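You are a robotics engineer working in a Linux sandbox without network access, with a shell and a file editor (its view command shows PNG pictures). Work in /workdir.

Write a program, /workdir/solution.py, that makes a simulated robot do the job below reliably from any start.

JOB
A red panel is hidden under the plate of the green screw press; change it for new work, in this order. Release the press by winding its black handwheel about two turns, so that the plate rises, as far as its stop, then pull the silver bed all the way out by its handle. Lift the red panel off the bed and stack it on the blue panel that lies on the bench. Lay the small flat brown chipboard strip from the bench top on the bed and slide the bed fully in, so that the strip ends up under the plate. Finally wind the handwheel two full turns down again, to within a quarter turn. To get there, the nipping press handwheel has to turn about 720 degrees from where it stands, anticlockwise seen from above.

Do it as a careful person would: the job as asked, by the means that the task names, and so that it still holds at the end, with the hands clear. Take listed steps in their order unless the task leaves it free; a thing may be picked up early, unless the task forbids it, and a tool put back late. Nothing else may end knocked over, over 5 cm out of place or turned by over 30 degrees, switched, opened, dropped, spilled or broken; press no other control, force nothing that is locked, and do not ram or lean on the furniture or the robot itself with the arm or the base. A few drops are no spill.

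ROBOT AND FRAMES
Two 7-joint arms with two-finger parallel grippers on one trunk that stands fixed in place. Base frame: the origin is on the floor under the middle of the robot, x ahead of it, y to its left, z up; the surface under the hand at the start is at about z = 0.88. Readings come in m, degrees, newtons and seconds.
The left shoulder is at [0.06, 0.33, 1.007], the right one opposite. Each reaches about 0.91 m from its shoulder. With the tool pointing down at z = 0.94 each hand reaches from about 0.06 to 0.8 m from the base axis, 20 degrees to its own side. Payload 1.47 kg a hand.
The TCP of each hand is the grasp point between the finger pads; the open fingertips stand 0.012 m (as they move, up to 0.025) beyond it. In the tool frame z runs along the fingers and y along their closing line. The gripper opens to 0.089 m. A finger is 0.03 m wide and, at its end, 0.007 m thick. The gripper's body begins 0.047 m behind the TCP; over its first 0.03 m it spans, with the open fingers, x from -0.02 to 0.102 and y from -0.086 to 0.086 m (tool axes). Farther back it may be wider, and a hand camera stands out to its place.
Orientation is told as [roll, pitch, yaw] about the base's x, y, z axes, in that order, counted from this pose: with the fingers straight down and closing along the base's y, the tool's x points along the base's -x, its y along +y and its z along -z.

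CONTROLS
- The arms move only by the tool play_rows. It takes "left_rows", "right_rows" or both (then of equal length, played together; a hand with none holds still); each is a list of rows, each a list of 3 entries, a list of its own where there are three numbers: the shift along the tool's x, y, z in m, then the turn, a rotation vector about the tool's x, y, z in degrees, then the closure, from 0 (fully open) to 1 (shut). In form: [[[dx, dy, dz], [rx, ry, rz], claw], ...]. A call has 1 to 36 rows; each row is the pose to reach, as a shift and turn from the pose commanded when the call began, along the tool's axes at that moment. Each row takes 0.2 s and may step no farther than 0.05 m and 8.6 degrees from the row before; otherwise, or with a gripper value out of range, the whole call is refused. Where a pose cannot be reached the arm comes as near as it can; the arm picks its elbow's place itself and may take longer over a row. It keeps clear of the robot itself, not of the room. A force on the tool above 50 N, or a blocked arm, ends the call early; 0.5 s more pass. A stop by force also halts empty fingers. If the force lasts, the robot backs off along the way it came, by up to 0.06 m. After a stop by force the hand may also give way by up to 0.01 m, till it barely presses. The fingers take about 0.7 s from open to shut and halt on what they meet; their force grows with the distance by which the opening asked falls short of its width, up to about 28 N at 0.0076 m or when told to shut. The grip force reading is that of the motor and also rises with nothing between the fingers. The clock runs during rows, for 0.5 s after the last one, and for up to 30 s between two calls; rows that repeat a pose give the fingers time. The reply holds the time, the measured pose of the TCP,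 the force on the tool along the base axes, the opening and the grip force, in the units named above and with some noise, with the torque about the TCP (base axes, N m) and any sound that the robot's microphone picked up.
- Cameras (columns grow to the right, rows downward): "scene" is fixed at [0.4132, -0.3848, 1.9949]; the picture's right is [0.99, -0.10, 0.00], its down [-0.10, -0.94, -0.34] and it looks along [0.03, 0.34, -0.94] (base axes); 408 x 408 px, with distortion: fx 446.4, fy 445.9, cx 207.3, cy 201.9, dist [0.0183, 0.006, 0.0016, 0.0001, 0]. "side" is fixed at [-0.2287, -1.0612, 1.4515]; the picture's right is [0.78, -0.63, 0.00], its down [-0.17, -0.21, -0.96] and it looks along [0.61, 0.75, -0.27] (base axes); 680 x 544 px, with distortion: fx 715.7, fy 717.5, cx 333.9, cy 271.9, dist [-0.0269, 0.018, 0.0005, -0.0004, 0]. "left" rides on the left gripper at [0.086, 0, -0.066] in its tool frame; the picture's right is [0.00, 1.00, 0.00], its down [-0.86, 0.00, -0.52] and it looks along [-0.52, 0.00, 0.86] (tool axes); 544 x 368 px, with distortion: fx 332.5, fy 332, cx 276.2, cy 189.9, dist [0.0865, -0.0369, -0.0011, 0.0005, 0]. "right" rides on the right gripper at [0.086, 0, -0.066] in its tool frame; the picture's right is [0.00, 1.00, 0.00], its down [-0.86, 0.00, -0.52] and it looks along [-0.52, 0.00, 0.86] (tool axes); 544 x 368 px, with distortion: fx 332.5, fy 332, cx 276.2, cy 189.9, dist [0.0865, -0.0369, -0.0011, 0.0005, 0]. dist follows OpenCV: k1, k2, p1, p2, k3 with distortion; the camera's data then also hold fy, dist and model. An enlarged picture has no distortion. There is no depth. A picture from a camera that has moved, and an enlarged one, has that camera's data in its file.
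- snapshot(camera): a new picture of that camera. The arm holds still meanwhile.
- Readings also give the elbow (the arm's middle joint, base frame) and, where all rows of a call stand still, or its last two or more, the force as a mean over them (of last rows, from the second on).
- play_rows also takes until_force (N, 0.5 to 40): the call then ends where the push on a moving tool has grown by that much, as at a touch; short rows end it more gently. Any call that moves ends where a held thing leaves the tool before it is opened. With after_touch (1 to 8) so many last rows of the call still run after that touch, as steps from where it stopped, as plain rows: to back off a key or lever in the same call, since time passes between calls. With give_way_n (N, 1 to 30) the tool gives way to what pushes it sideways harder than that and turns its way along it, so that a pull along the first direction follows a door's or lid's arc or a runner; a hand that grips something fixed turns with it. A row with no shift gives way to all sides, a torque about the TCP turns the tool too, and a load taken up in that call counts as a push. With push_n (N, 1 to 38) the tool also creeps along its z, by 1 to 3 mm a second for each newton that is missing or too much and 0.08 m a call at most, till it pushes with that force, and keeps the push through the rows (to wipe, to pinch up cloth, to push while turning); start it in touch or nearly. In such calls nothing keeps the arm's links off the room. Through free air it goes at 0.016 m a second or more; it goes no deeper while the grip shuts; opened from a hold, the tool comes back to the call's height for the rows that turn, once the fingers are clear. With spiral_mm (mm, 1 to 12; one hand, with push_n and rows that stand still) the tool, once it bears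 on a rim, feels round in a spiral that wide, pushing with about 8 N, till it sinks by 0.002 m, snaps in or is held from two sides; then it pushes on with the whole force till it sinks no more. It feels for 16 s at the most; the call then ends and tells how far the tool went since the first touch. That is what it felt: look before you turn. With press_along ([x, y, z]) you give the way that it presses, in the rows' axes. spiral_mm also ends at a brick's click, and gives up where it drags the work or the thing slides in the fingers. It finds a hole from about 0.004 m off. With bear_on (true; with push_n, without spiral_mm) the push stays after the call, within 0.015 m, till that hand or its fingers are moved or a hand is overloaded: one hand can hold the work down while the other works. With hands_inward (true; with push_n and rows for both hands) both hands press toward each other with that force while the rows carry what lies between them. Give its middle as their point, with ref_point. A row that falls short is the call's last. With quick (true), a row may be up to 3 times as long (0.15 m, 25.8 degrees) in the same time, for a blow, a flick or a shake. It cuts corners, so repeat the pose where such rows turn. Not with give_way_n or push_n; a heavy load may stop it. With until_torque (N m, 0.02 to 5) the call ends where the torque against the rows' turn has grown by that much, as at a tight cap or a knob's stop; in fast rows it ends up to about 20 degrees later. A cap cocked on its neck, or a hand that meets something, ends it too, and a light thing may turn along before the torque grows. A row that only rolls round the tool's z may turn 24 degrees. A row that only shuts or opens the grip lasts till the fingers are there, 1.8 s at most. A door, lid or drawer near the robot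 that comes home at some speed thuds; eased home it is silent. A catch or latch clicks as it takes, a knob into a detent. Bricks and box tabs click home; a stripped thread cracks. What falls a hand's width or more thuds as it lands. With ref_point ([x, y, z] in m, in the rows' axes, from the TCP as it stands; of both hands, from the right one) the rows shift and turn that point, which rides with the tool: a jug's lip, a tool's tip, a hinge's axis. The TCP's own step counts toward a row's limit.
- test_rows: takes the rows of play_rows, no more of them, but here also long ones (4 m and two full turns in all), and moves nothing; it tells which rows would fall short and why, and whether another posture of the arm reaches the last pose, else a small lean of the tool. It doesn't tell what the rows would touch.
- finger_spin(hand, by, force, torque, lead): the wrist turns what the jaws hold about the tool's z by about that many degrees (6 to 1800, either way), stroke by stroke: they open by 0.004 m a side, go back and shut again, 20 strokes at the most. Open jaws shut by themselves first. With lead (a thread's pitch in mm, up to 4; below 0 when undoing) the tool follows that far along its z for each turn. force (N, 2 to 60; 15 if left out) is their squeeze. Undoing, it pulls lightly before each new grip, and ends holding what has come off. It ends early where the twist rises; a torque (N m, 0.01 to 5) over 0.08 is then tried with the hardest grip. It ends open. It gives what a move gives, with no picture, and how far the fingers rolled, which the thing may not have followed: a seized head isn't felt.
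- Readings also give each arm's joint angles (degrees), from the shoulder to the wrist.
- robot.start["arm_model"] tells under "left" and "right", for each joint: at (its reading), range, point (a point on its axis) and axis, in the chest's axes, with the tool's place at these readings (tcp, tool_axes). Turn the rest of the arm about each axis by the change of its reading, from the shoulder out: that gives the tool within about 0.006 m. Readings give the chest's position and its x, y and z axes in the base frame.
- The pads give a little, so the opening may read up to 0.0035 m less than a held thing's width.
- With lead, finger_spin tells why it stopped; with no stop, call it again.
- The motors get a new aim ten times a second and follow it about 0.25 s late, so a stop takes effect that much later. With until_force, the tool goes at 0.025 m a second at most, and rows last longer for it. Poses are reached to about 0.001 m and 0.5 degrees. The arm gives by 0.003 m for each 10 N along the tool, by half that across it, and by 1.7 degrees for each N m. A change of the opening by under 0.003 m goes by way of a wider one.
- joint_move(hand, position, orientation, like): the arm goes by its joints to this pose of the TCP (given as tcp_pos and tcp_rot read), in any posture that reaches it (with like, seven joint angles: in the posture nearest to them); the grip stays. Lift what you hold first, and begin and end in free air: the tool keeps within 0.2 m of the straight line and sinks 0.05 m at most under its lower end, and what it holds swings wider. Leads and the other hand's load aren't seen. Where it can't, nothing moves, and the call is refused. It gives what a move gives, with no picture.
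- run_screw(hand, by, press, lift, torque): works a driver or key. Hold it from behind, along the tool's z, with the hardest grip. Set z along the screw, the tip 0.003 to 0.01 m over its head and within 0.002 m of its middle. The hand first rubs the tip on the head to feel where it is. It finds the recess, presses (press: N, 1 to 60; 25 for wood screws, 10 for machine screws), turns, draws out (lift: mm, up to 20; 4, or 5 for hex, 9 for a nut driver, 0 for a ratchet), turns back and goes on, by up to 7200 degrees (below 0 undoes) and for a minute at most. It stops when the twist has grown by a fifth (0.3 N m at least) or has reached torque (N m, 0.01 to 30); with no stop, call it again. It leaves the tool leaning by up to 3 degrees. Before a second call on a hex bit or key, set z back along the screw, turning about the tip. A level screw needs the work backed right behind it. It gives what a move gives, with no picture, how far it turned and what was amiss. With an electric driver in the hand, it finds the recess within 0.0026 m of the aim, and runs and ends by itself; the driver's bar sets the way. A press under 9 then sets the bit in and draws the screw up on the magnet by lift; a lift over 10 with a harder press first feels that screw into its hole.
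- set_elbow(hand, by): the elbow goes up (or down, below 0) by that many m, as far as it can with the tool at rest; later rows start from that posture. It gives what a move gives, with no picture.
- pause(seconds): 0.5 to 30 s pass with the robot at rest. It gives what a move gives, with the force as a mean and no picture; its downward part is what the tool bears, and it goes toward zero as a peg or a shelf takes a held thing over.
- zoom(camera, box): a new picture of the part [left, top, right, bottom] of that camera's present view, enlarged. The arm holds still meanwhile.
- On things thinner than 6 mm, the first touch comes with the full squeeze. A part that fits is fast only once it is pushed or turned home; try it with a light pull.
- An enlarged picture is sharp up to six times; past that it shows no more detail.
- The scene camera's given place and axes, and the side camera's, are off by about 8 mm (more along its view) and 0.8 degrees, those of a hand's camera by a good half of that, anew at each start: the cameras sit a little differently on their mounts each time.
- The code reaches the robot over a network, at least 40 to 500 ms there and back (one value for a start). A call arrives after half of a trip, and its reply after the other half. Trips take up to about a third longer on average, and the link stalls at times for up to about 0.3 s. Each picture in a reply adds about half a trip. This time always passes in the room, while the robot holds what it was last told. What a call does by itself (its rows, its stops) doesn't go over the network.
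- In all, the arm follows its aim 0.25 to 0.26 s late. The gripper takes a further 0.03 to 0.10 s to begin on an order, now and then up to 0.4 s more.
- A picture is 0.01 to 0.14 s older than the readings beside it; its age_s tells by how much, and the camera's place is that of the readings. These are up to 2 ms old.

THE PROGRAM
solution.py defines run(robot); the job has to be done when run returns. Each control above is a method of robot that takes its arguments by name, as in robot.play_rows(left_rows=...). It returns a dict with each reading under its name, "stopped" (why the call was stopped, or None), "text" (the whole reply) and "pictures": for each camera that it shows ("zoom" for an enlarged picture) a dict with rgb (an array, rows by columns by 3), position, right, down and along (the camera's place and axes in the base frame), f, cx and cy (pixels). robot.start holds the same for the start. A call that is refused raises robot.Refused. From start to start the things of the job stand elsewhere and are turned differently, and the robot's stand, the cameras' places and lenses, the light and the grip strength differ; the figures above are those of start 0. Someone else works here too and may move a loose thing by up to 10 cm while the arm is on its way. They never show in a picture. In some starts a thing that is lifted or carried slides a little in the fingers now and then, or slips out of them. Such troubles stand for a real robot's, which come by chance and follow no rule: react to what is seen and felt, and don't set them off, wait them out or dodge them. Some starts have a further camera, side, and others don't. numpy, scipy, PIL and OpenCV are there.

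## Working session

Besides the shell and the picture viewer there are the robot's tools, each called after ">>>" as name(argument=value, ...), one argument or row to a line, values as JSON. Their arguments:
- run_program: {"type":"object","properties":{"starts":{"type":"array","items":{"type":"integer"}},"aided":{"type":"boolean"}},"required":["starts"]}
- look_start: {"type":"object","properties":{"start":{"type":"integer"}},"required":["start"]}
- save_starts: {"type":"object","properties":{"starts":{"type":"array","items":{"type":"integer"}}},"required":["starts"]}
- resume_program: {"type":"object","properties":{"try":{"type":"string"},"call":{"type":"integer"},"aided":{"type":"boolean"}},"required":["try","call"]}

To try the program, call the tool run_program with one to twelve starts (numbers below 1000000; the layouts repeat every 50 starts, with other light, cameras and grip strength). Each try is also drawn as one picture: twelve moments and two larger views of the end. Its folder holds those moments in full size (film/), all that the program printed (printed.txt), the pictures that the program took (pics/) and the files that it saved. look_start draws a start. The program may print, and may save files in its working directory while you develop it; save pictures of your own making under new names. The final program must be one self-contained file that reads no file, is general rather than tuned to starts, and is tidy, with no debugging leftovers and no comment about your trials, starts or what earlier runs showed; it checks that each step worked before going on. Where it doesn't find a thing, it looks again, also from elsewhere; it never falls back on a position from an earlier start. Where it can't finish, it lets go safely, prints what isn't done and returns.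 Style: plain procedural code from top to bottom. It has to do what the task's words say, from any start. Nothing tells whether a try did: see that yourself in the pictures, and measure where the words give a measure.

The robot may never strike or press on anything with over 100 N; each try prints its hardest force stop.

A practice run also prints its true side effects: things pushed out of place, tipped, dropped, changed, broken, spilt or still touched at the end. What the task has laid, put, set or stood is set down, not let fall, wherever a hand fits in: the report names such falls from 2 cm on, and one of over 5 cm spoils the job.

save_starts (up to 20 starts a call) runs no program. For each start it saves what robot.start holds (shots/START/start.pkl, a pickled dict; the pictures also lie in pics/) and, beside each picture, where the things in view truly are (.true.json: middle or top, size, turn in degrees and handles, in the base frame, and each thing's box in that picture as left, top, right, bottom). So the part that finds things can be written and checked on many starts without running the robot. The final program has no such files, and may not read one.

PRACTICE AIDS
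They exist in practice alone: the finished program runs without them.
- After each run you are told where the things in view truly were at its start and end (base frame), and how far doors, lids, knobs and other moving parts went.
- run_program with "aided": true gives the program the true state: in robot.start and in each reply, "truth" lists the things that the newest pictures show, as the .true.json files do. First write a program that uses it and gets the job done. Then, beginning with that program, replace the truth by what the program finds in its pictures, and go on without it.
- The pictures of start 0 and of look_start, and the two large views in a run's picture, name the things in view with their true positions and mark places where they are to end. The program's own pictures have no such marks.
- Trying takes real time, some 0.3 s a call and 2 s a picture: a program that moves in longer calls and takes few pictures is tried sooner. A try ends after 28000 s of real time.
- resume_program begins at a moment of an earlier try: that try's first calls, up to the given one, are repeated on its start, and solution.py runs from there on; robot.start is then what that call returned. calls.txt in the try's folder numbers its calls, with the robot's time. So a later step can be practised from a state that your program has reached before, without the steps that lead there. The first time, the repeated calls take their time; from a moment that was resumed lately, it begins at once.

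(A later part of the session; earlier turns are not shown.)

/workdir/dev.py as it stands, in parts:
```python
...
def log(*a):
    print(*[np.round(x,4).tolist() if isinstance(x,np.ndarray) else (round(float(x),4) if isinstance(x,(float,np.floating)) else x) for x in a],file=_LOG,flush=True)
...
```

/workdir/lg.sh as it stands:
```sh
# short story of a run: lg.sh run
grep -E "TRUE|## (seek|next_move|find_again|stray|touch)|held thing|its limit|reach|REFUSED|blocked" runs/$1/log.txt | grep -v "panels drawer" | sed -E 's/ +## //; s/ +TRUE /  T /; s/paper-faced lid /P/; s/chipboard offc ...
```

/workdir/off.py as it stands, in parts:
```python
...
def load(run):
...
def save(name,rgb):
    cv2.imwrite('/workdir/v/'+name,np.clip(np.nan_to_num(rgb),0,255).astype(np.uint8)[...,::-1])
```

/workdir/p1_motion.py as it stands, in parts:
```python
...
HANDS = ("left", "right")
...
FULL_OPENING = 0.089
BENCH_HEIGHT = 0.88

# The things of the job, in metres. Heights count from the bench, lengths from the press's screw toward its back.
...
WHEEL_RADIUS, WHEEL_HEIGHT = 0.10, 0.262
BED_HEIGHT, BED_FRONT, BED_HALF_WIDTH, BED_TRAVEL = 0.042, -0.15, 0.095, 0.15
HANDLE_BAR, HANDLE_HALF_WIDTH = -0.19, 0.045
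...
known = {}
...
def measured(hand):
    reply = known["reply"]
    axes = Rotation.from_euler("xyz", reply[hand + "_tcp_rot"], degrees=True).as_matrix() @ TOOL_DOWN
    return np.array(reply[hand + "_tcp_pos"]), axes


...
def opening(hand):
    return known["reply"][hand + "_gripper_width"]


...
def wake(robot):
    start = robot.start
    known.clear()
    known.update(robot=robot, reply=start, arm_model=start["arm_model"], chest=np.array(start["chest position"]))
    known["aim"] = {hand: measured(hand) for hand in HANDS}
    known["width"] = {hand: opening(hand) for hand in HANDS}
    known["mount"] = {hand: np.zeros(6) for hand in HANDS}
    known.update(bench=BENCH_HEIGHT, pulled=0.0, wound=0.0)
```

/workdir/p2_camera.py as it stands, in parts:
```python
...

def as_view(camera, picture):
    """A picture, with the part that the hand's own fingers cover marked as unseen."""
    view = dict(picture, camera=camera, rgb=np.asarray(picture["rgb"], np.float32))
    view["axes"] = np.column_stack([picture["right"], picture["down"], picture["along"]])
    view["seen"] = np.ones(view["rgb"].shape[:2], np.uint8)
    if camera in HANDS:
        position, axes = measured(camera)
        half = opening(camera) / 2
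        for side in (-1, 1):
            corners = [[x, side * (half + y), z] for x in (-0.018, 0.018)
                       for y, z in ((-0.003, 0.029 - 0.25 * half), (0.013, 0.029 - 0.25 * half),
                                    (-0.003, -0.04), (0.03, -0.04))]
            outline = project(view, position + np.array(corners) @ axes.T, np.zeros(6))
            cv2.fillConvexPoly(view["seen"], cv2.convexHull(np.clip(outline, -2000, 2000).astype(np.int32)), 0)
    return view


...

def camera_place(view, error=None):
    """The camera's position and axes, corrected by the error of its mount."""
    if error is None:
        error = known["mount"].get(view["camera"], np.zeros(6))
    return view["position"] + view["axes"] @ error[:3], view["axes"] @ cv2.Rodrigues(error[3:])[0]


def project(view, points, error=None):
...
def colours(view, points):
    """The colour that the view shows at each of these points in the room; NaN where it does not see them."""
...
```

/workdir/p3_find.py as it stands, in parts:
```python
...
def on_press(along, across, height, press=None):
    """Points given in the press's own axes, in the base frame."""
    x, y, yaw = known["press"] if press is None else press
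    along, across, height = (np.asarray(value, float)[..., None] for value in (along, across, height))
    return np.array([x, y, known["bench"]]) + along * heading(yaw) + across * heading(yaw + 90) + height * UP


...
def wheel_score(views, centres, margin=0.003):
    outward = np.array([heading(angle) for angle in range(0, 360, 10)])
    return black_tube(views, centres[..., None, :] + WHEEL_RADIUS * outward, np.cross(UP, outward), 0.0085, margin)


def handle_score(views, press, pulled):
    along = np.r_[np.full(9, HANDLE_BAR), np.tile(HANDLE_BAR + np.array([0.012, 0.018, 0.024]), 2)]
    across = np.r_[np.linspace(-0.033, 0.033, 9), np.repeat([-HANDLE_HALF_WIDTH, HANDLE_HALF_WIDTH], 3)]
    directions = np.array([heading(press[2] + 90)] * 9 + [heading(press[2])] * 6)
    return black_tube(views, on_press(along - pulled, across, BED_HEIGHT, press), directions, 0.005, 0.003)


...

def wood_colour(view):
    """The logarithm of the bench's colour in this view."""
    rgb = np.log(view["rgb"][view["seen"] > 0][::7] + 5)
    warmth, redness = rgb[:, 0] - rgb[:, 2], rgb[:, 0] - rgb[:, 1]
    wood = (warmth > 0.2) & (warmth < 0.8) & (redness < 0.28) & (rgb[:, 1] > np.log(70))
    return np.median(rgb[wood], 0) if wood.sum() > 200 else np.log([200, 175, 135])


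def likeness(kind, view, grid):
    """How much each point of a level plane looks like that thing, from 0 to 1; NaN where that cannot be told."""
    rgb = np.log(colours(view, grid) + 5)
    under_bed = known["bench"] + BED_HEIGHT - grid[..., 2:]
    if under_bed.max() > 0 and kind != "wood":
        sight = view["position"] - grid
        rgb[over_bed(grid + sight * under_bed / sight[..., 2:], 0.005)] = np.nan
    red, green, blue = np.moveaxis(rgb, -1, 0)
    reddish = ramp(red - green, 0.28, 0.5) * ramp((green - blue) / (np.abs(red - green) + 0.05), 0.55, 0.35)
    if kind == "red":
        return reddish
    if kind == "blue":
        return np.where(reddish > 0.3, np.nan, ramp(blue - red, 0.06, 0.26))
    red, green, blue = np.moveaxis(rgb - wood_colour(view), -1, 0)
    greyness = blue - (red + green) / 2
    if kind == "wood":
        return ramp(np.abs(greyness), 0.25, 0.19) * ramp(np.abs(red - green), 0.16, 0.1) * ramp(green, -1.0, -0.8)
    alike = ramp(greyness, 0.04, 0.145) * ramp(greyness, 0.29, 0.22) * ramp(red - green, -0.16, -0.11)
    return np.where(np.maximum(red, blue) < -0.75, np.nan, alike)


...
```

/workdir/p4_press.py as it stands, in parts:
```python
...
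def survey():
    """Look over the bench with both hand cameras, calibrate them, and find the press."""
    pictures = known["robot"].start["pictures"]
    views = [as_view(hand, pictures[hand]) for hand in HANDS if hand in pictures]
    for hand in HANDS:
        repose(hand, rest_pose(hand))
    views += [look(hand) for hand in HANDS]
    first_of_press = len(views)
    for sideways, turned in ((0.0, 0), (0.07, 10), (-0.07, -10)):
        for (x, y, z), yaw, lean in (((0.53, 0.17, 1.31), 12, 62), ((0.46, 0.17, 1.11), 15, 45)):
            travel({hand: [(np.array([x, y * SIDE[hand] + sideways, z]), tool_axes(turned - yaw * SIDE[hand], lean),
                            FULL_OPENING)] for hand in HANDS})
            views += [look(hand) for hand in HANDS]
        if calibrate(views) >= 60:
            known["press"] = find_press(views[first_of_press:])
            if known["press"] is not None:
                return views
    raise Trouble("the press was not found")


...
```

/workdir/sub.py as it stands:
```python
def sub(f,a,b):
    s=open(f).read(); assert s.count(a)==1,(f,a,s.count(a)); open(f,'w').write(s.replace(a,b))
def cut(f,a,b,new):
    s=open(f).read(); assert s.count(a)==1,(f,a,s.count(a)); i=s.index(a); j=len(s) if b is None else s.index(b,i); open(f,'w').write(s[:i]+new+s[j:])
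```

View /workdir/runs/019_start22/film.png

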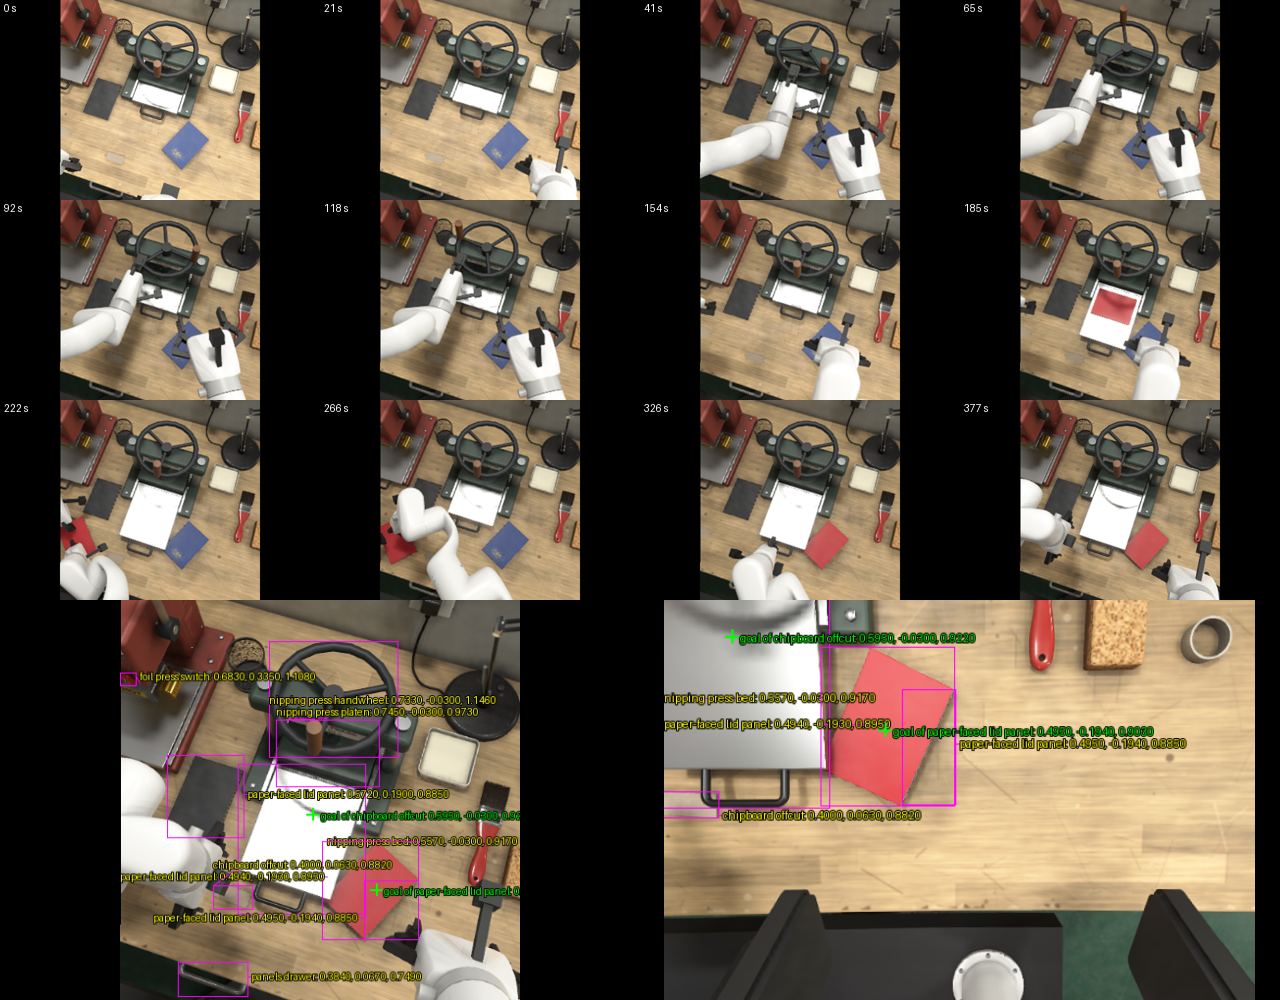

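```bash
cd /workdir && sh lg.sh 019_start13 | grep -v "held thing" | sed -E 's/strip=\{[^}]*\}//' | head -90
```

```text
  T P [0.509, 0.046, 0.885] 75.0 0
  T S [0.404, 0.377, 0.882] -136.0 0
seek 16.7s -> {blue={[0.509,0.045,0.889] 74 c0.989 s1.000} red=None }
seek 15.7s -> {blue={[0.509,0.045,0.889] 74 c0.987 s1.000} red=None }
  T P [0.645, 0.02, 0.927] -90.0 0
  T P [0.532, -0.043, 0.885] 74.0 0
seek 9.3s -> {blue={[0.531,-0.044,0.889] 74 c0.955 s0.493} red={[0.644,0.019,0.931] 89 c1.000 s0.664} strip=None}
stray_blue 0.0s -> 0.000
stray_blue 0.0s -> 0.000
next_move 0.9s -> {hold={span=0.160 left=20 right=20} goal={[0.380,0.169,0.889] yaw=90 c1.000 s0.664}}
find_again 0.2s -> {[0.644,0.019,0.931] 89 c1.000 s0.925}
  T P [0.381, 0.168, 0.885] -90.0 0
seek 6.0s -> {blue={[0.531,-0.044,0.889] 74 c0.951 s0.485} red={[0.381,0.167,0.889] 89 c1.000 s1.000} }
stray_blue 0.0s -> 0.000
stray_blue 0.0s -> 0.000
next_move 0.3s -> 0.012
seek 5.2s -> {blue={[0.531,-0.044,0.889] 74 c0.875 s1.000} red={[0.381,0.167,0.889] 89 c1.000 s1.000} }
stray_blue 0.0s -> 0.000
stray_blue 0.0s -> 0.000
next_move 0.3s -> 0.012
seek 4.7s -> {blue={[0.531,-0.043,0.889] 74 c0.870 s1.000} red={[0.381,0.168,0.889] -89 c1.000 s1.000} }
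stray_blue 0.0s -> 0.000
stray_blue 0.0s -> 0.000
next_move 0.3s -> 0.012
seek 4.2s -> {blue={[0.531,-0.044,0.889] 74 c0.872 s1.000} red={[0.381,0.167,0.889] 89 c1.000 s1.000} strip=None}
stray_blue 0.0s -> 0.000
stray_blue 0.0s -> 0.000
next_move 0.2s -> 0.012
seek 5.2s -> {blue={[0.531,-0.043,0.889] 74 c0.867 s1.000} red={[0.381,0.167,0.889] 89 c1.000 s1.000} }
stray_blue 0.0s -> 0.000
stray_blue 0.0s -> 0.000
next_move 0.2s -> 0.012
seek 5.0s -> {blue={[0.531,-0.044,0.889] 74 c0.871 s1.000} red={[0.381,0.167,0.889] -89 c1.000 s1.000} }
stray_blue 0.0s -> 0.000
stray_blue 0.0s -> 0.000
next_move 0.4s -> 0.012
seek 6.0s -> {blue={[0.531,-0.044,0.889] 74 c0.885 s1.000} red={[0.381,0.167,0.889] 89 c1.000 s1.000} strip=None}
stray_blue 0.0s -> 0.000
stray_blue 0.0s -> 0.000
next_move 0.3s -> 0.012
seek 5.9s -> {blue={[0.531,-0.044,0.889] 74 c0.893 s1.000} red={[0.382,0.168,0.889] 89 c0.995 s1.000} strip=None}
stray_blue 0.0s -> 0.000
stray_blue 0.0s -> 0.000
next_move 0.3s -> 0.012
seek 5.0s -> {blue={[0.531,-0.044,0.889] 74 c0.901 s1.000} red={[0.381,0.167,0.889] -90 c1.000 s1.000} }
stray_blue 0.0s -> 0.000
stray_blue 0.0s -> 0.000
next_move 0.3s -> 0.012
seek 5.3s -> {blue={[0.531,-0.044,0.889] 74 c0.884 s1.000} red={[0.381,0.167,0.889] 89 c1.000 s1.000} }
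stray_blue 0.0s -> 0.000
stray_blue 0.0s -> 0.000
next_move 0.3s -> 0.012
seek 5.3s -> {blue={[0.531,-0.044,0.889] 74 c0.886 s1.000} red={[0.381,0.167,0.889] 89 c1.000 s1.000} }
stray_blue 0.0s -> 0.000
stray_blue 0.0s -> 0.000
next_move 0.3s -> 0.012
seek 5.9s -> {blue={[0.531,-0.044,0.889] 74 c0.874 s1.000} red={[0.381,0.167,0.889] -89 c1.000 s1.000} strip=None}
stray_blue 0.0s -> 0.000
stray_blue 0.0s -> 0.000
next_move 0.3s -> 0.012
seek 5.1s -> {blue={[0.531,-0.044,0.889] 74 c0.879 s1.000} red={[0.381,0.167,0.889] 89 c1.000 s1.000} }
stray_blue 0.0s -> 0.000
stray_blue 0.0s -> 0.000
next_move 0.2s -> 0.012
seek 4.2s -> {blue={[0.531,-0.043,0.889] 74 c0.880 s1.000} red={[0.381,0.167,0.889] 89 c1.000 s1.000} }
stray_blue 0.0s -> 0.000
stray_blue 0.0s -> 0.000
next_move 0.2s -> 0.012
seek 5.3s -> {blue={[0.531,-0.044,0.889] 74 c0.891 s1.000} red={[0.381,0.167,0.889] 89 c1.000 s1.000} strip=None}
stray_blue 0.0s -> 0.000
stray_blue 0.0s -> 0.000
next_move 0.2s -> 0.012
seek 4.9s -> {blue={[0.531,-0.044,0.889] 74 c0.895 s1.000} red={[0.381,0.167,0.889] 89 c1.000 s1.000} strip=None}
stray_blue 0.0s -> 0.000
stray_blue 0.0s -> 0.000
next_move 0.4s -> 0.012
seek 5.1s -> {blue={[0.531,-0.044,0.889] 74 c0.893 s1.000} red={[0.381,0.167,0.889] 89 c1.000 s1.000} }
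stray_blue 0.0s -> 0.000
stray_blue 0.0s -> 0.000
next_move 0.3s -> 0.012
seek 5.4s -> {blue={[0.531,-0.044,0.889] 74 c0.901 s1.000} red={[0.381,0.167,0.889] 89 c1.000 s1.000} }
stray_blue 0.0s -> 0.000
stray_blue 0.0s -> 0.000
next_move 0.2s -> 0.012
seek 4.5s -> {blue={[0.531,-0.044,0.889] 74 c0.902 s1.000} red={[0.381,0.168,0.889] 89 c1.000 s1.000} }
stray_blue 0.0s -> 0.000
stray_blue 0.0s -> 0.000
next_move 0.2s -> 0.012
seek 5.1s -> {blue={[0.531,-0.044,0.889] 74 c0.879 s1.000} red={[0.381,0.167,0.889] 89 c1.000 s1.000} strip=None}
stray_blue 0.0s -> 0.000
```

```bash
cd /workdir && grep -n -B6 -A12 "find_bed.*None" runs/019_start25/log.txt | cut -c1-260 | head -60
```

```text
215-    TRUE chipboard offcut [0.647, 0.019, 0.925] 0.0 0
216-151 t=None lay_strip>seek>look snapshot {'camera': 'right'}
217-  ## seek 5.9s -> {blue=None red={middle=[0.5484,-0.1706,0.8992] yaw=6.461 clear=1.000 share=1.000} strip={middle=[0.6459,0.019,0.9252] yaw=89.980 clear=0.998 share=1.000}}
218-152 t=324.4 slide_bed>rest   | l n=4 p=[0.4208,0.3002,1.2207] F=[0.6,-0.1,0.1] w=0.0889 g=0.0 q=[4,-36,1,115,-1,76,5] | r n=4 p=[0.4203,-0.2991,1.2182] F=[-0.1,0.1,-0.2] w=0.0886 g=0.0 q=[38,-39,-17,115,-20,79,21]
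219-153 t=328.0 slide_bed>read_bed   | r n=11 p=[0.414,0.0178,1.0704] F=[-0.7,-0.1,-0.1] w=0.0699 g=0.0 q=[63,-3,-15,106,-10,69,-38]
220-154 t=None push_bed_in>slide_bed>read_bed>look snapshot {'camera': 'right'}
221:  ## find_bed 0.4s -> None
222-155 t=329.9 slide_bed>read_bed   | r n=2 p=[0.4144,0.0679,1.0701] F=[0.1,0.0,0.0] w=0.0699 g=0.0 q=[64,4,-13,97,-8,71,-36]
223-156 t=None push_bed_in>slide_bed>read_bed>look snapshot {'camera': 'right'}
224:  ## find_bed 0.4s -> None
225-157 t=332.7 slide_bed>read_bed   | r n=3 p=[0.4153,-0.0314,1.0681] F=[0.1,0.3,0.0] w=0.0699 g=0.0 q=[64,-10,-19,113,-13,68,-40]
226-158 t=None push_bed_in>slide_bed>read_bed>look snapshot {'camera': 'right'}
227:  ## find_bed 0.2s -> None
228-159 t=334.5 let_go>settle pause {'seconds': 0.5}
229-160 t=338.9 let_go  {'until_force': 15} | l n=15 p=[0.395,0.2995,1.2759] F=[0.1,0.3,0.2] w=0.0889 g=0.1 q=[3,-35,1,105,-1,85,5]
230-161 t=342.9 let_go  {'until_force': 15} | r n=15 p=[0.4018,-0.031,1.1294] F=[0.0,0.0,0.7] w=0.0891 g=0.0 q=[64,-11,-16,104,-12,78,-40]
231-162 t=344.0 let_go>settle pause {'seconds': 0.5}
232-163 t=347.2 let_go>rest   | l n=12 p=[0.4196,0.3008,1.2194] F=[0.0,-0.3,-0.8] w=0.0889 g=0.1 q=[3,-37,1,116,-1,75,5] | r n=12 p=[0.421,-0.3009,1.2177] F=[0.8,1.8,-0.3] w=0.0891 g=0.1 q=[36,-39,-17,115,-19,79,21]
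233-164 t=348.3 slide_bed>rest   | l n=2 p=[0.4195,0.3009,1.2196] F=[-0.06,-0.03,-0.04] w=0.0889 g=0.0 q=[3,-37,1,116,-1,75,5] | r n=2 p=[0.4205,-0.3011,1.2177] F=[0.13,-0.17,-0.17] w=0.0891 g=0.1 q=[36,-39,-17,116,-19,79,21]
234-165 t=352.0 slide_bed>read_bed   | r n=11 p=[0.4122,0.0184,1.0694] F=[-0.2,-0.4,-0.3] w=0.07 g=0.0 q=[63,-3,-14,106,-10,69,-38]
235-166 t=None push_bed_in>slide_bed>read_bed>look snapshot {'camera': 'right'}
236-  ## find_bed 0.2s -> 0.150
237-167 t=354.6 push_bed_in>slide_bed   | r n=3 p=[0.4537,0.0177,0.9586] F=[0.2,0.0,-0.1] w=0.032 g=0.0 q=[59,5,-15,115,-8,51,-41]
238-168 t=356.5 push_bed_in>slide_bed  {'until_force': 8} | r n=6 p=[0.4533,0.0179,0.9286] F=[-0.2,0.2,-1.1] w=0.032 g=0.2 q=[58,7,-15,117,-8,47,-40]
239-169 t=357.8 push_bed_in>slide_bed>set_opening   | r n=1 p=[0.4545,0.0176,0.9291] F=[1.47,-0.16,0.12] w=0.0098 g=20.7 q=[58,7,-15,117,-8,47,-41]
```

```bash
cd /workdir && grep "find_bed" runs/019_start13/log.txt | awk '{print $NF}' | tr '\n' ' '; echo; cat off.py; cat mont.py; ls runs/019_start25/pics | tail -50 | tr '\n' ' '
```

```text
-0.000 0.150 0.150 0.013 0.013 0.013 0.013 0.013 0.013 0.013 0.013 0.013 0.013 0.015 0.015 0.014 0.014 0.015 0.015 0.013 0.013 0.013 0.013 0.013 0.014 0.013 0.013 0.014 0.014 0.014 0.014 0.015 0.015 0.016 0.016 0.016 0.016 0.017 0.017 0.013 0.013 0.014 0.014 0.014 0.014 0.014 0.014 0.013 0.013 0.013 0.013 0.012 0.012 0.150 0.150 -0.000 
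# offline helpers
import pickle,glob,sys,time,json
import numpy as np,cv2
np.set_printoptions(precision=4,suppress=True,linewidth=160)
import os
for f in sorted(glob.glob('/workdir/p[0-9]_*.py')): exec(open(f).read())
BENCH_HEIGHT=0.88
CAM=np.array([0.086,0,-0.066])
def fake_reply(h,p,w):
    c=np.column_stack([p['right'],p['down'],p['along']])
    T=np.array([[0,1,0],[-.856,0,-.517],[-.517,0,.856]]).T
    R=c@T.T; pos=p['position']-R@CAM
    known['reply']={h+'_tcp_pos':pos,h+'_tcp_rot':Rotation.from_matrix(R@TOOL_DOWN).as_euler('xyz',degrees=True),h+'_gripper_width':w}
def load(run):
    d=pickle.load(open(f'/workdir/runs/{run}/log.pkl','rb'))
    known.clear(); known.update(mount={'left':np.zeros(6),'right':np.zeros(6)},pulled=0.0,bench=0.88,arm_model=d['start'].get('arm_model'),chest=np.array([0,0,1.007]))
    V=[]
    for h in HANDS:
        if h in d['start'].get('pictures',{}):
            known['reply']=d['start']; V.append(dict(as_view(h,d['start']['pictures'][h]),n=0,who='start',truth=d['start'].get('truth',[])))
    for n,who,c,pics,r in d['pics']:
        p=dict(list(pics.values())[0]); p['rgb']=cv2.imdecode(p['rgb'],1)
        if c in HANDS: fake_reply(c,p,r.get('w',{}).get(c,0.089))
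        V.append(dict(as_view(c,p),n=n,who=who,truth=r.get('truth',[])))
    return d,V
def true_things(s):
    T={}
    for f in glob.glob(f'/workdir/shots/{s}/pics/*.true.json'):
        for t in json.load(open(f))['things']:
            if 'handwheel' in t['name']: T['press']=np.array(t['pivot'])
            if 'offcut' in t['name']: T['strip']=(np.array(t['centre']),t['yaw']+90)
            if 'panel' in t['name'] and abs(t['centre'][2]-.885)<.002 and t['centre'][0]<.6: T['blue']=(np.array(t['centre']),t['yaw'])
    return T
def save(name,rgb):
    cv2.imwrite('/workdir/v/'+name,np.clip(np.nan_to_num(rgb),0,255).astype(np.uint8)[...,::-1])
import sys,glob
from PIL import Image
# mont.py out cols width files...
out,cols,w=sys.argv[1],int(sys.argv[2]),int(sys.argv[3])
ims=[Image.open(f).convert('RGB') for f in sys.argv[4:]]
ims=[m.resize((w,int(m.height*w/m.width)),Image.LANCZOS) for m in ims]
rows=[ims[i:i+cols] for i in range(0,len(ims),cols)]
W=Image.new('RGB',(w*cols,sum(max(m.height for m in r) for r in rows)));y=0
for r in rows:
    for i,m in enumerate(r): W.paste(m,(i*w,y))
    y+=max(m.height for m in r)
W.save(out)
163_right.json 163_right.png 167_left.json 167_left.png 182_left.json 182_left.png 183_right.json 183_right.png 187_right.json 187_right.png 189_right.json 189_right.png 191_right.json 191_right.png 200_right.json 200_right.png 209_right.json 209_right.png 212_left.json 212_left.png 218_left.json 218_left.png 221_left.json 221_left.png 224_left.json 224_left.png 228_left.json 228_left.png 233_left.json 233_left.png 236_left.json 236_left.png 240_left.json 240_left.png 243_left.json 243_left.png 246_left.json 246_left.png 252_left.json 252_left.png 257_left.json 257_left.png 260_left.json 260_left.png 263_left.json 263_left.png 267_left.json 267_left.png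 270_left.json 270_left.png 
```

```bash
cd /workdir && cat > t14.py <<'E'
from off import *
run=sys.argv[1]
d,V=load(run)
known.update({k:d['known'][k] for k in('mount','bench','press')})
ims=[]
for v in V:
    if 'read_bed' in v['who']:
        places = np.arange(-0.01, BED_TRAVEL + 0.01, 0.001)
        sc=[handle_score([v], known["press"], p) for p in places]
        print(v['n'],round(places[np.argmax(sc)],3),round(max(sc),2))
        ims.append(v['rgb'])
ims=ims[:9]
while len(ims)%3: ims.append(ims[0]*0)
save('bedviews.png',cv2.resize(np.vstack([np.hstack(ims[i:i+3]) for i in range(0,len(ims),3)]),None,fx=.75,fy=.75,interpolation=cv2.INTER_AREA))
E
python3 t14.py 019_start25
```

```text
81 -0.0 0.57
89 0.151 0.33
154 0.151 0.3
156 0.15 0.19
158 0.15 0.24
166 0.15 0.37
174 0.001 0.54
```

View /workdir/v/bedviews.png

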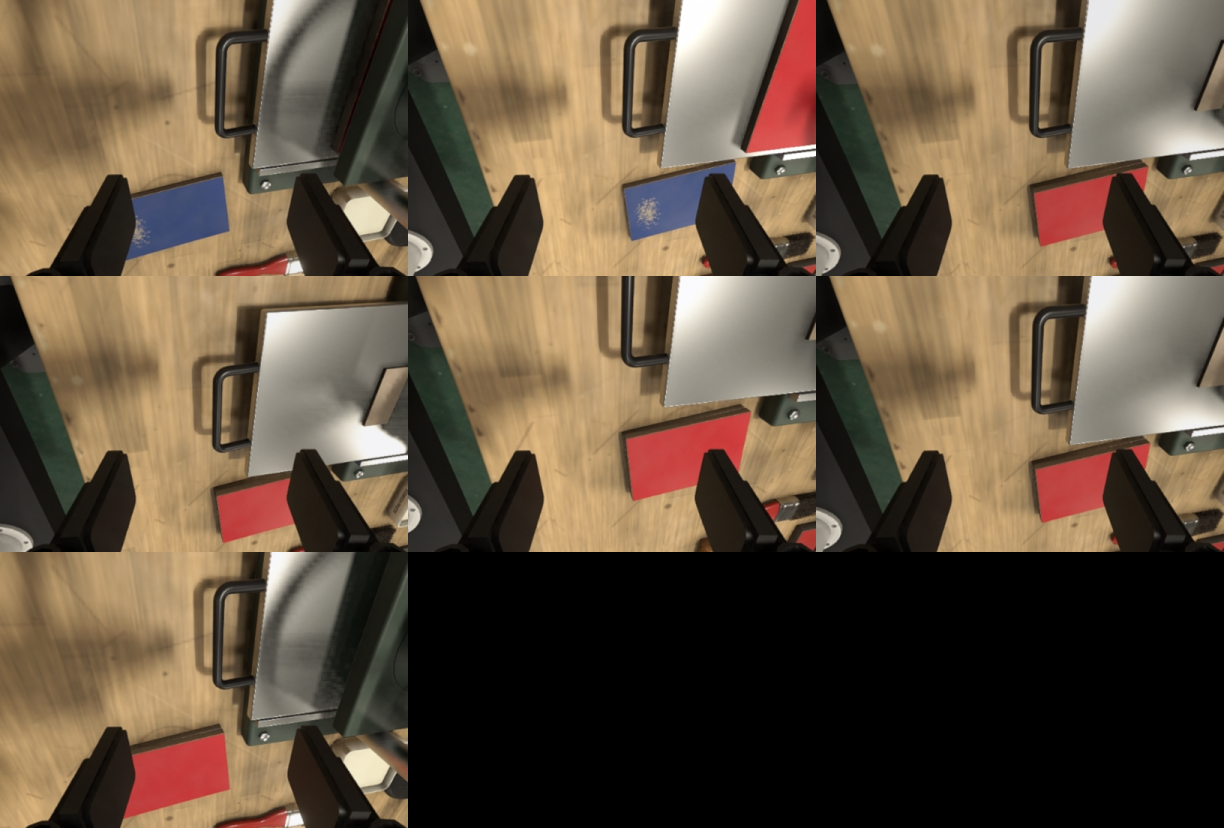

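```bash
cd /workdir && cat > t15.py <<'E'
from off import *
from multiprocessing import Pool
def one(run):
    d,V=load(run)
    if d['known'].get('press') is None: return run
    known.update({k:d['known'][k] for k in('mount','bench','press')})
    out=[];col=[]
    places = np.arange(-0.01, BED_TRAVEL + 0.01, 0.001)
    for v in [v for v in V if 'read_bed' in v['who']][:6]:
        sc=np.array([handle_score([v], known["press"], p) for p in places])
        b=places[np.argmax(sc)]
        out.append('%.2f/%.2f'%(sc.max(),sc[np.abs(places-b)>0.008].max()))
        col.append(np.nanmedian(colours(v,on_press(HANDLE_BAR-b+np.array([[-.002],[.002]]),np.linspace(-.03,.03,9),BED_HEIGHT)).reshape(-1,3),0))
    pv=[v for v in V if 'survey' in v['who']][2:]
    p=known['press']
    return run+' '+' '.join(out)+' rgb %s wood %s press %.2f %.2f'%(np.mean(col,0).round(),np.exp(wood_colour(v)).round(),wheel_score(pv,on_press(0,0,WHEEL_HEIGHT)),handle_score(pv,p,0.0))
runs=sorted(os.path.basename(r) for r in glob.glob('runs/01[6-9]_*'))
with Pool(8) as P:
    for s in P.map(one,runs): print(s)
E
nproc; OMP_NUM_THREADS=1 python3 t15.py 2>&1 | tail -40
```

```text
2
016_start0 0.87/0.25 0.86/0.26 0.86/0.27 0.88/0.25 rgb [44. 42. 43.] wood [168. 143. 112.] press 0.50 0.75
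016_start10 0.86/0.24 0.87/0.26 rgb [53. 52. 52.] wood [207. 180. 142.] press 0.46 0.75
016_start8 0.74/0.19 0.69/0.17 0.68/0.18 0.73/0.19 rgb [52. 49. 46.] wood [196. 167. 125.] press 0.41 0.59
017_start10 0.87/0.26 0.86/0.27 0.84/0.28 0.86/0.25 rgb [50. 49. 50.] wood [197. 171. 135.] press 0.45 0.72
017_start12 0.82/0.23 0.83/0.26 0.83/0.27 0.79/0.23 rgb [50. 49. 51.] wood [166. 145. 116.] press 0.42 0.82
017_start15 0.86/0.26 0.87/0.30 0.86/0.31 0.88/0.28 0.87/0.28 0.89/0.32 rgb [47. 46. 49.] wood [190. 166. 135.] press 0.42 0.85
017_start19 0.84/0.26 0.80/0.33 0.75/0.22 0.84/0.26 rgb [47. 45. 46.] wood [198. 168. 130.] press 0.39 0.65
017_start27 0.75/0.32 0.84/0.25 0.84/0.23 0.83/0.44 0.79/0.24 0.84/0.24 rgb [46. 44. 44.] wood [215. 184. 138.] press 0.39 0.59
017_start3 0.75/0.15 0.83/0.21 0.81/0.22 0.83/0.23 0.79/0.21 0.77/0.19 rgb [63. 61. 64.] wood [230. 199. 161.] press 0.37 0.83
018_start1 0.79/0.22 0.79/0.22 0.69/0.18 0.76/0.22 rgb [58. 55. 53.] wood [206. 175. 131.] press 0.41 0.53
018_start11 0.85/0.24 0.83/0.24 0.81/0.23 0.85/0.24 rgb [48. 47. 47.] wood [196. 169. 128.] press 0.49 0.79
018_start12 0.80/0.23 0.80/0.24 0.81/0.25 0.81/0.23 rgb [48. 47. 48.] wood [173. 150. 121.] press 0.42 0.81
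018_start15 0.88/0.26 0.85/0.29 0.84/0.29 0.86/0.29 0.86/0.29 0.79/0.33 rgb [44. 43. 46.] wood [182. 159. 129.] press 0.42 0.86
018_start16 0.83/0.23 0.72/0.47 0.72/0.47 0.80/0.58 0.68/0.23 0.74/0.21 rgb [42. 39. 39.] wood [180. 149. 115.] press 0.42 0.79
018_start18 0.87/0.24 0.73/0.24 0.74/0.37 0.83/0.35 0.80/0.22 0.67/0.16 rgb [51. 52. 54.] wood [205. 183. 145.] press 0.45 0.81
018_start2 0.79/0.23 0.54/0.09 0.61/0.16 0.73/0.15 rgb [56. 52. 50.] wood [225. 187. 141.] press 0.44 0.45
018_start4 0.86/0.24 0.82/0.22 0.84/0.23 0.85/0.24 rgb [58. 57. 57.] wood [222. 195. 151.] press 0.44 0.74
018_start5 0.86/0.24 0.85/0.25 0.85/0.25 0.88/0.27 0.86/0.25 0.84/0.26 rgb [50. 50. 51.] wood [199. 174. 139.] press 0.49 0.79
018_start6 0.81/0.22 0.83/0.23 0.78/0.22 0.85/0.23 rgb [44. 41. 41.] wood [171. 144. 110.] press 0.44 0.75
018_start7 0.87/0.26 0.84/0.44 0.76/0.28 0.86/0.25 rgb [58. 56. 60.] wood [228. 197. 162.] press 0.48 0.78
018_start9 0.85/0.23 0.83/0.25 0.74/0.33 0.84/0.22 0.83/0.21 0.69/0.22 rgb [53. 51. 51.] wood [195. 168. 130.] press 0.37 0.66
019_start13 0.70/0.18 0.70/0.41 0.74/0.43 0.82/0.38 0.81/0.36 0.78/0.36 rgb [51. 48. 46.] wood [197. 166. 123.] press 0.43 0.47
019_start14 0.87/0.25 0.87/0.26 0.87/0.26 0.87/0.24 rgb [45. 44. 46.] wood [184. 160. 126.] press 0.46 0.84
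019_start17 0.85/0.23 0.80/0.38 0.80/0.38 0.79/0.37 0.70/0.24 0.68/0.21 rgb [47. 45. 43.] wood [189. 161. 121.] press 0.44 0.75
019_start20 0.81/0.22 0.84/0.41 0.82/0.35 0.80/0.36 0.81/0.23 0.86/0.26 rgb [48. 46. 47.] wood [208. 175. 137.] press 0.38 0.69
019_start21 0.85/0.24 0.84/0.25 0.85/0.25 0.85/0.25 rgb [45. 45. 46.] wood [173. 154. 119.] press 0.46 0.78
019_start22 0.85/0.24 0.80/0.25 0.80/0.24 0.84/0.26 0.84/0.26 0.80/0.25 rgb [53. 52. 51.] wood [222. 198. 153.] press 0.44 0.82
019_start23 0.88/0.25 0.85/0.27 0.84/0.27 0.87/0.26 rgb [52. 51. 52.] wood [197. 169. 134.] press 0.41 0.84
019_start24 0.89/0.26 0.86/0.24 0.86/0.24 0.87/0.24 rgb [62. 60. 61.] wood [226. 194. 153.] press 0.41 0.56
019_start25 0.57/0.15 0.33/0.08 0.30/0.04 0.19/0.01 0.24/0.01 0.37/0.06 rgb [46. 42. 38.] wood [179. 149. 107.] press 0.40 0.25
019_start26 0.71/0.23 0.77/0.36 0.75/0.38 0.82/0.47 0.89/0.24 0.89/0.25 rgb [49. 48. 49.] wood [204. 178. 140.] press 0.42 0.81
019_start28 0.86/0.24 0.85/0.23 0.84/0.24 0.85/0.25 0.85/0.26 0.85/0.23 rgb [50. 47. 46.] wood [195. 166. 126.] press 0.43 0.76
019_start29 0.86/0.24 0.88/0.25 0.88/0.25 0.88/0.26 rgb [44. 43. 43.] wood [188. 162. 124.] press 0.46 0.84
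```

```bash
cd /workdir && cat sub.py t8.py && cat t10.py t11.py | head -80
```

```text
def sub(f,a,b):
    s=open(f).read(); assert s.count(a)==1,(f,a,s.count(a)); open(f,'w').write(s.replace(a,b))
def cut(f,a,b,new):
    s=open(f).read(); assert s.count(a)==1,(f,a,s.count(a)); i=s.index(a); j=len(s) if b is None else s.index(b,i); open(f,'w').write(s[:i]+new+s[j:])
exec(open('off.py').read())
exec(open('dev.py').read().split('def brief')[1].join(['def brief','']).split('def spy_on')[0])
d,V=load('012_start13'); known.update(d['known'])
for s in range(30):
    T=true_things(s); known['press']=np.r_[T['press'][:2],0]; known['bench']=.88; known['pulled']=.15
    blue=known['blue']=dict(middle=np.r_[T['blue'][0][:2],.89],yaw=T['blue'][1],size=PANEL)
    known['strip']=dict(middle=np.r_[T['strip'][0][:2],.884],yaw=T['strip'][1],size=STRIP)
    known['bare_room']=lambda p: np.minimum(press_axes(np.atleast_2d(p))[0]+.495,-.15-press_axes(np.atleast_2d(p))[0])
    red=dict(middle=on_press(-.15,0,.052),yaw=90,size=PANEL); out=[]; t0=time.time()
    try:
        for i in range(5):
            m=next_move(red,blue)
            if isinstance(m,dict):
                out.append(f"{list(m['hold'].values())}->{brief(m['goal']['middle'][:2])} {wrap(m['goal']['yaw'],180):.0f} n={len(m['stages'])}"); red=m['goal']
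                if red['middle'][2]>.895: break
            else: out.append(f'bed {m}'); known['pulled']=m
    except Trouble as e: out.append(str(e))
    print(s,round(wrap(blue['yaw'],180)),' | '.join(out),f'{time.time()-t0:.1f}s')
exec(open('off.py').read())
np.set_printoptions(precision=3)
for s in range(30):
    st=pickle.load(open(f'shots/{s}/start.pkl','rb')); T=true_things(s)
    known.update(mount={},bench=.88,reply=st,press=np.r_[T['press'][:2],0],pulled=0)
    v=as_view('left',st['pictures']['left']); c=T['strip'][0]
    f=find_flat('strip',[v],.88)
    def ch(p):
        r,g,b=(np.nanmedian(np.log(colours(v,p).reshape(-1,3)+5),0)-wood_colour(v)); return np.array([g,r-g,b-(r+g)/2])
    m=f['middle'] if f else c
    sc=on_press(-.365,.35,0)
    print(s,ch(plane_grid(m[:2]-.007,m[:2]+.007,.884,.001)),'stain',ch(plane_grid(sc[:2]-.008,sc[:2]+.008,.88,.001)),None if f is None else ((f['middle']-c)[:2]*1e3,round(f['clear'],2),round(f['share'],2)))
exec(open('off.py').read())
exec(open('dev.py').read().split('def brief')[1].join(['def brief','']).split('def spy_on')[0])
d,V=load('015_start13'); known.update(d['known'])
known['pulled']=.15
for x in(.745,.795):
  for y in(-.13,-.08,-.03,.02,.07):
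    known['press']=np.array([x,y,0]); print(x,y,laying_hands(),[ (lambda q: None if q is None else q.round())(solve_arm(h,strip_pose(on_press(-.15,0,.046),dict(span=.03,slide=0,yaw=-90*SIDE[h])))) for h in HANDS])
print(sorted({tuple(true_things(s)['press'][:2]) for s in range(30)}))
```

```bash
cd /workdir && cat > /tmp/ed.py <<'E'
from sub import *
# white balance
sub('p1_motion.py','''    known["mount"] = {hand: np.zeros(6) for hand in HANDS}
''','''    known["mount"] = {hand: np.zeros(6) for hand in HANDS}
    known["balance"] = {hand: np.ones(3) for hand in HANDS}
''')
sub('p1_motion.py','''BENCH_HEIGHT = 0.88
''','''BENCH_HEIGHT, BENCH_COLOUR = 0.88, np.log([200, 175, 140])
''')
cut('p2_camera.py','def as_view','def camera_place','''def as_view(hand, picture):
    """A hand camera's picture, white-balanced, with the part that the hand's own fingers cover marked as unseen."""
    view = dict(picture, camera=hand, rgb=np.minimum(picture["rgb"] * known["balance"][hand], 255).astype(np.float32))
    view["axes"] = np.column_stack([picture["right"], picture["down"], picture["along"]])
    view["seen"] = np.ones(view["rgb"].shape[:2], np.uint8)
    position, axes = measured(hand)
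    half = opening(hand) / 2
    for side in (-1, 1):
        corners = [[x, side * (half + y), z] for x in (-0.018, 0.018)
                   for y, z in ((-0.003, 0.029 - 0.25 * half), (0.013, 0.029 - 0.25 * half),
                                (-0.003, -0.04), (0.03, -0.04))]
        finger = project(view, position + np.array(corners) @ axes.T, np.zeros(6))
        cv2.fillConvexPoly(view["seen"], cv2.convexHull(np.clip(finger, -2000, 2000).astype(np.int32)), 0)
    return view


def look(hand):
    return as_view(hand, known["robot"].snapshot(camera=hand)["pictures"][hand])


def wood_colour(view):
    """The logarithm of the bench's colour in this view."""
    rgb = np.log(view["rgb"][view["seen"] > 0][::7] + 5)
    warmth, redness = rgb[:, 0] - rgb[:, 2], rgb[:, 0] - rgb[:, 1]
    wood = (warmth > 0.2) & (warmth < 0.8) & (redness < 0.28) & (rgb[:, 1] > np.log(70))
    return np.median(rgb[wood], 0) if wood.sum() > 200 else BENCH_COLOUR


def balance_white(view):
    """Take the colour cast out of this camera's further pictures, judging by a view of the bench."""
    gains = known["balance"][view["camera"]] * np.exp(BENCH_COLOUR - wood_colour(view))
    known["balance"][view["camera"]] = gains / gains.min()


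''')
sub('p2_camera.py','''known["mount"].get(view["camera"], np.zeros(6))''','''known["mount"][view["camera"]]''')
cut('p3_find.py','def wood_colour','def likeness','')
sub('p4_press.py','''    views += [look(hand) for hand in HANDS]
    first_of_press = len(views)
''','''    for hand in HANDS:
        views.append(look(hand))
        balance_white(views[-1])
    first_of_press = len(views)
''')
sub('off.py',"pulled=0.0,bench=0.88,","balance={'left':np.ones(3),'right':np.ones(3)},pulled=0.0,bench=0.88,")
sub('off.py',"def load(run):","def load(run,cast=(1,1,1),balance=True):")
sub('off.py',"p['rgb']=cv2.imdecode(p['rgb'],1)\n","p['rgb']=np.minimum(cv2.imdecode(p['rgb'],1)*np.array(cast),255)\n")
sub('off.py',"who=who,truth=r.get('truth',[])))\n","who=who,truth=r.get('truth',[])))\n        if balance and len(V)<=4: balance_white(V[-1])\n")
E
python3 - <<'E'
import sys; sys.path.insert(0,'/workdir')
exec(open('/tmp/ed.py').read())
E
OMP_NUM_THREADS=1 python3 t15.py 2>&1 | cut -c1-150 | awk '{print $1,$2,$3,$4,$5,$(NF-10),$(NF-9),$(NF-8),$(NF-7),$(NF-1),$NF}'
```

```text
016_start0 0.87/0.25 0.86/0.26 0.86/0.25 0.88/0.26 rgb [45. 44. 46.] 0.50 0.79
016_start10 0.86/0.24 0.86/0.26 rgb [53. rgb [53. 52. 54.] 0.47 0.76
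016_start8 0.87/0.24 0.87/0.23 0.87/0.25 0.86/0.24 rgb [52. 51. 52.] 0.42 0.80
017_start10 0.87/0.26 0.86/0.27 0.85/0.28 0.86/0.25 rgb [53. 52. 54.] 0.46 0.75
017_start12 0.82/0.24 0.83/0.27 0.83/0.27 0.79/0.23 rgb [50. 50. 52.] 0.43 0.82
017_start15 0.86/0.26 0.87/0.30 0.86/0.31 0.88/0.28 rgb [47. 47. 49.] 0.42 0.85
017_start19 0.85/0.25 0.81/0.32 0.78/0.23 0.85/0.25 rgb [48. 47. 49.] 0.40 0.77
017_start27 0.81/0.34 0.87/0.28 0.85/0.24 0.85/0.43 rgb [47. 46. 49.] 0.43 0.69
017_start3 0.75/0.15 0.83/0.21 0.81/0.22 0.83/0.23 rgb [63. 61. 64.] 0.36 0.83
018_start1 0.84/0.25 0.85/0.26 0.81/0.22 0.84/0.24 rgb [58. 57. 58.] 0.44 0.80
018_start11 0.86/0.25 0.84/0.25 0.84/0.23 0.86/0.24 rgb [50. 49. 50.] 0.49 0.82
018_start12 0.80/0.23 0.80/0.25 0.81/0.26 0.80/0.23 rgb [48. 47. 49.] 0.42 0.82
018_start15 0.88/0.26 0.85/0.28 0.84/0.29 0.86/0.29 rgb [44. 43. 46.] 0.41 0.86
018_start16 0.86/0.26 0.78/0.49 0.79/0.48 0.84/0.49 rgb [41. 40. 42.] 0.42 0.82
018_start18 0.87/0.24 0.73/0.38 0.74/0.39 0.83/0.38 rgb [51. 51. 54.] 0.45 0.81
018_start2 0.86/0.25 0.79/0.16 0.82/0.19 0.84/0.23 rgb [57. 56. 57.] 0.46 0.69
018_start4 0.86/0.25 0.84/0.22 0.84/0.24 0.86/0.24 rgb [58. 57. 59.] 0.44 0.83
018_start5 0.86/0.24 0.85/0.25 0.85/0.25 0.88/0.27 rgb [50. 50. 52.] 0.49 0.79
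018_start6 0.84/0.24 0.84/0.24 0.84/0.24 0.86/0.24 rgb [44. 43. 45.] 0.45 0.84
018_start7 0.87/0.26 0.84/0.43 0.77/0.27 0.87/0.25 rgb [59. 57. 60.] 0.48 0.75
018_start9 0.86/0.24 0.84/0.25 0.78/0.33 0.86/0.23 rgb [53. 52. 54.] 0.37 0.71
019_start13 0.83/0.23 0.78/0.42 0.79/0.44 0.85/0.39 rgb [52. 51. 52.] 0.46 0.71
019_start14 0.87/0.25 0.87/0.29 0.87/0.26 0.87/0.25 rgb [45. 44. 47.] 0.47 0.85
019_start17 0.87/0.26 0.82/0.35 0.83/0.35 0.83/0.37 rgb [49. 47. 49.] 0.45 0.85
019_start20 0.85/0.24 0.84/0.35 0.84/0.32 0.84/0.35 rgb [50. 48. 51.] 0.39 0.82
019_start21 0.85/0.24 0.84/0.26 0.85/0.26 0.85/0.25 rgb [46. 45. 47.] 0.46 0.79
019_start22 0.85/0.25 0.82/0.26 0.82/0.26 0.85/0.26 rgb [53. 52. 52.] 0.45 0.85
019_start23 0.88/0.25 0.86/0.28 0.85/0.28 0.87/0.26 rgb [52. 52. 54.] 0.41 0.83
019_start24 0.89/0.26 0.86/0.25 0.87/0.25 0.87/0.24 rgb [62. 60. 62.] 0.42 0.68
019_start25 0.83/0.23 0.79/0.16 0.77/0.15 0.64/0.07 rgb [45. 44. 45.] 0.49 0.59
019_start26 0.74/0.23 0.77/0.36 0.76/0.37 0.83/0.46 rgb [49. 48. 50.] 0.42 0.82
019_start28 0.87/0.25 0.86/0.27 0.87/0.27 0.88/0.27 rgb [51. 49. 51.] 0.43 0.82
019_start29 0.87/0.25 0.88/0.26 0.87/0.25 0.88/0.26 rgb [45. 45. 46.] 0.46 0.86
```

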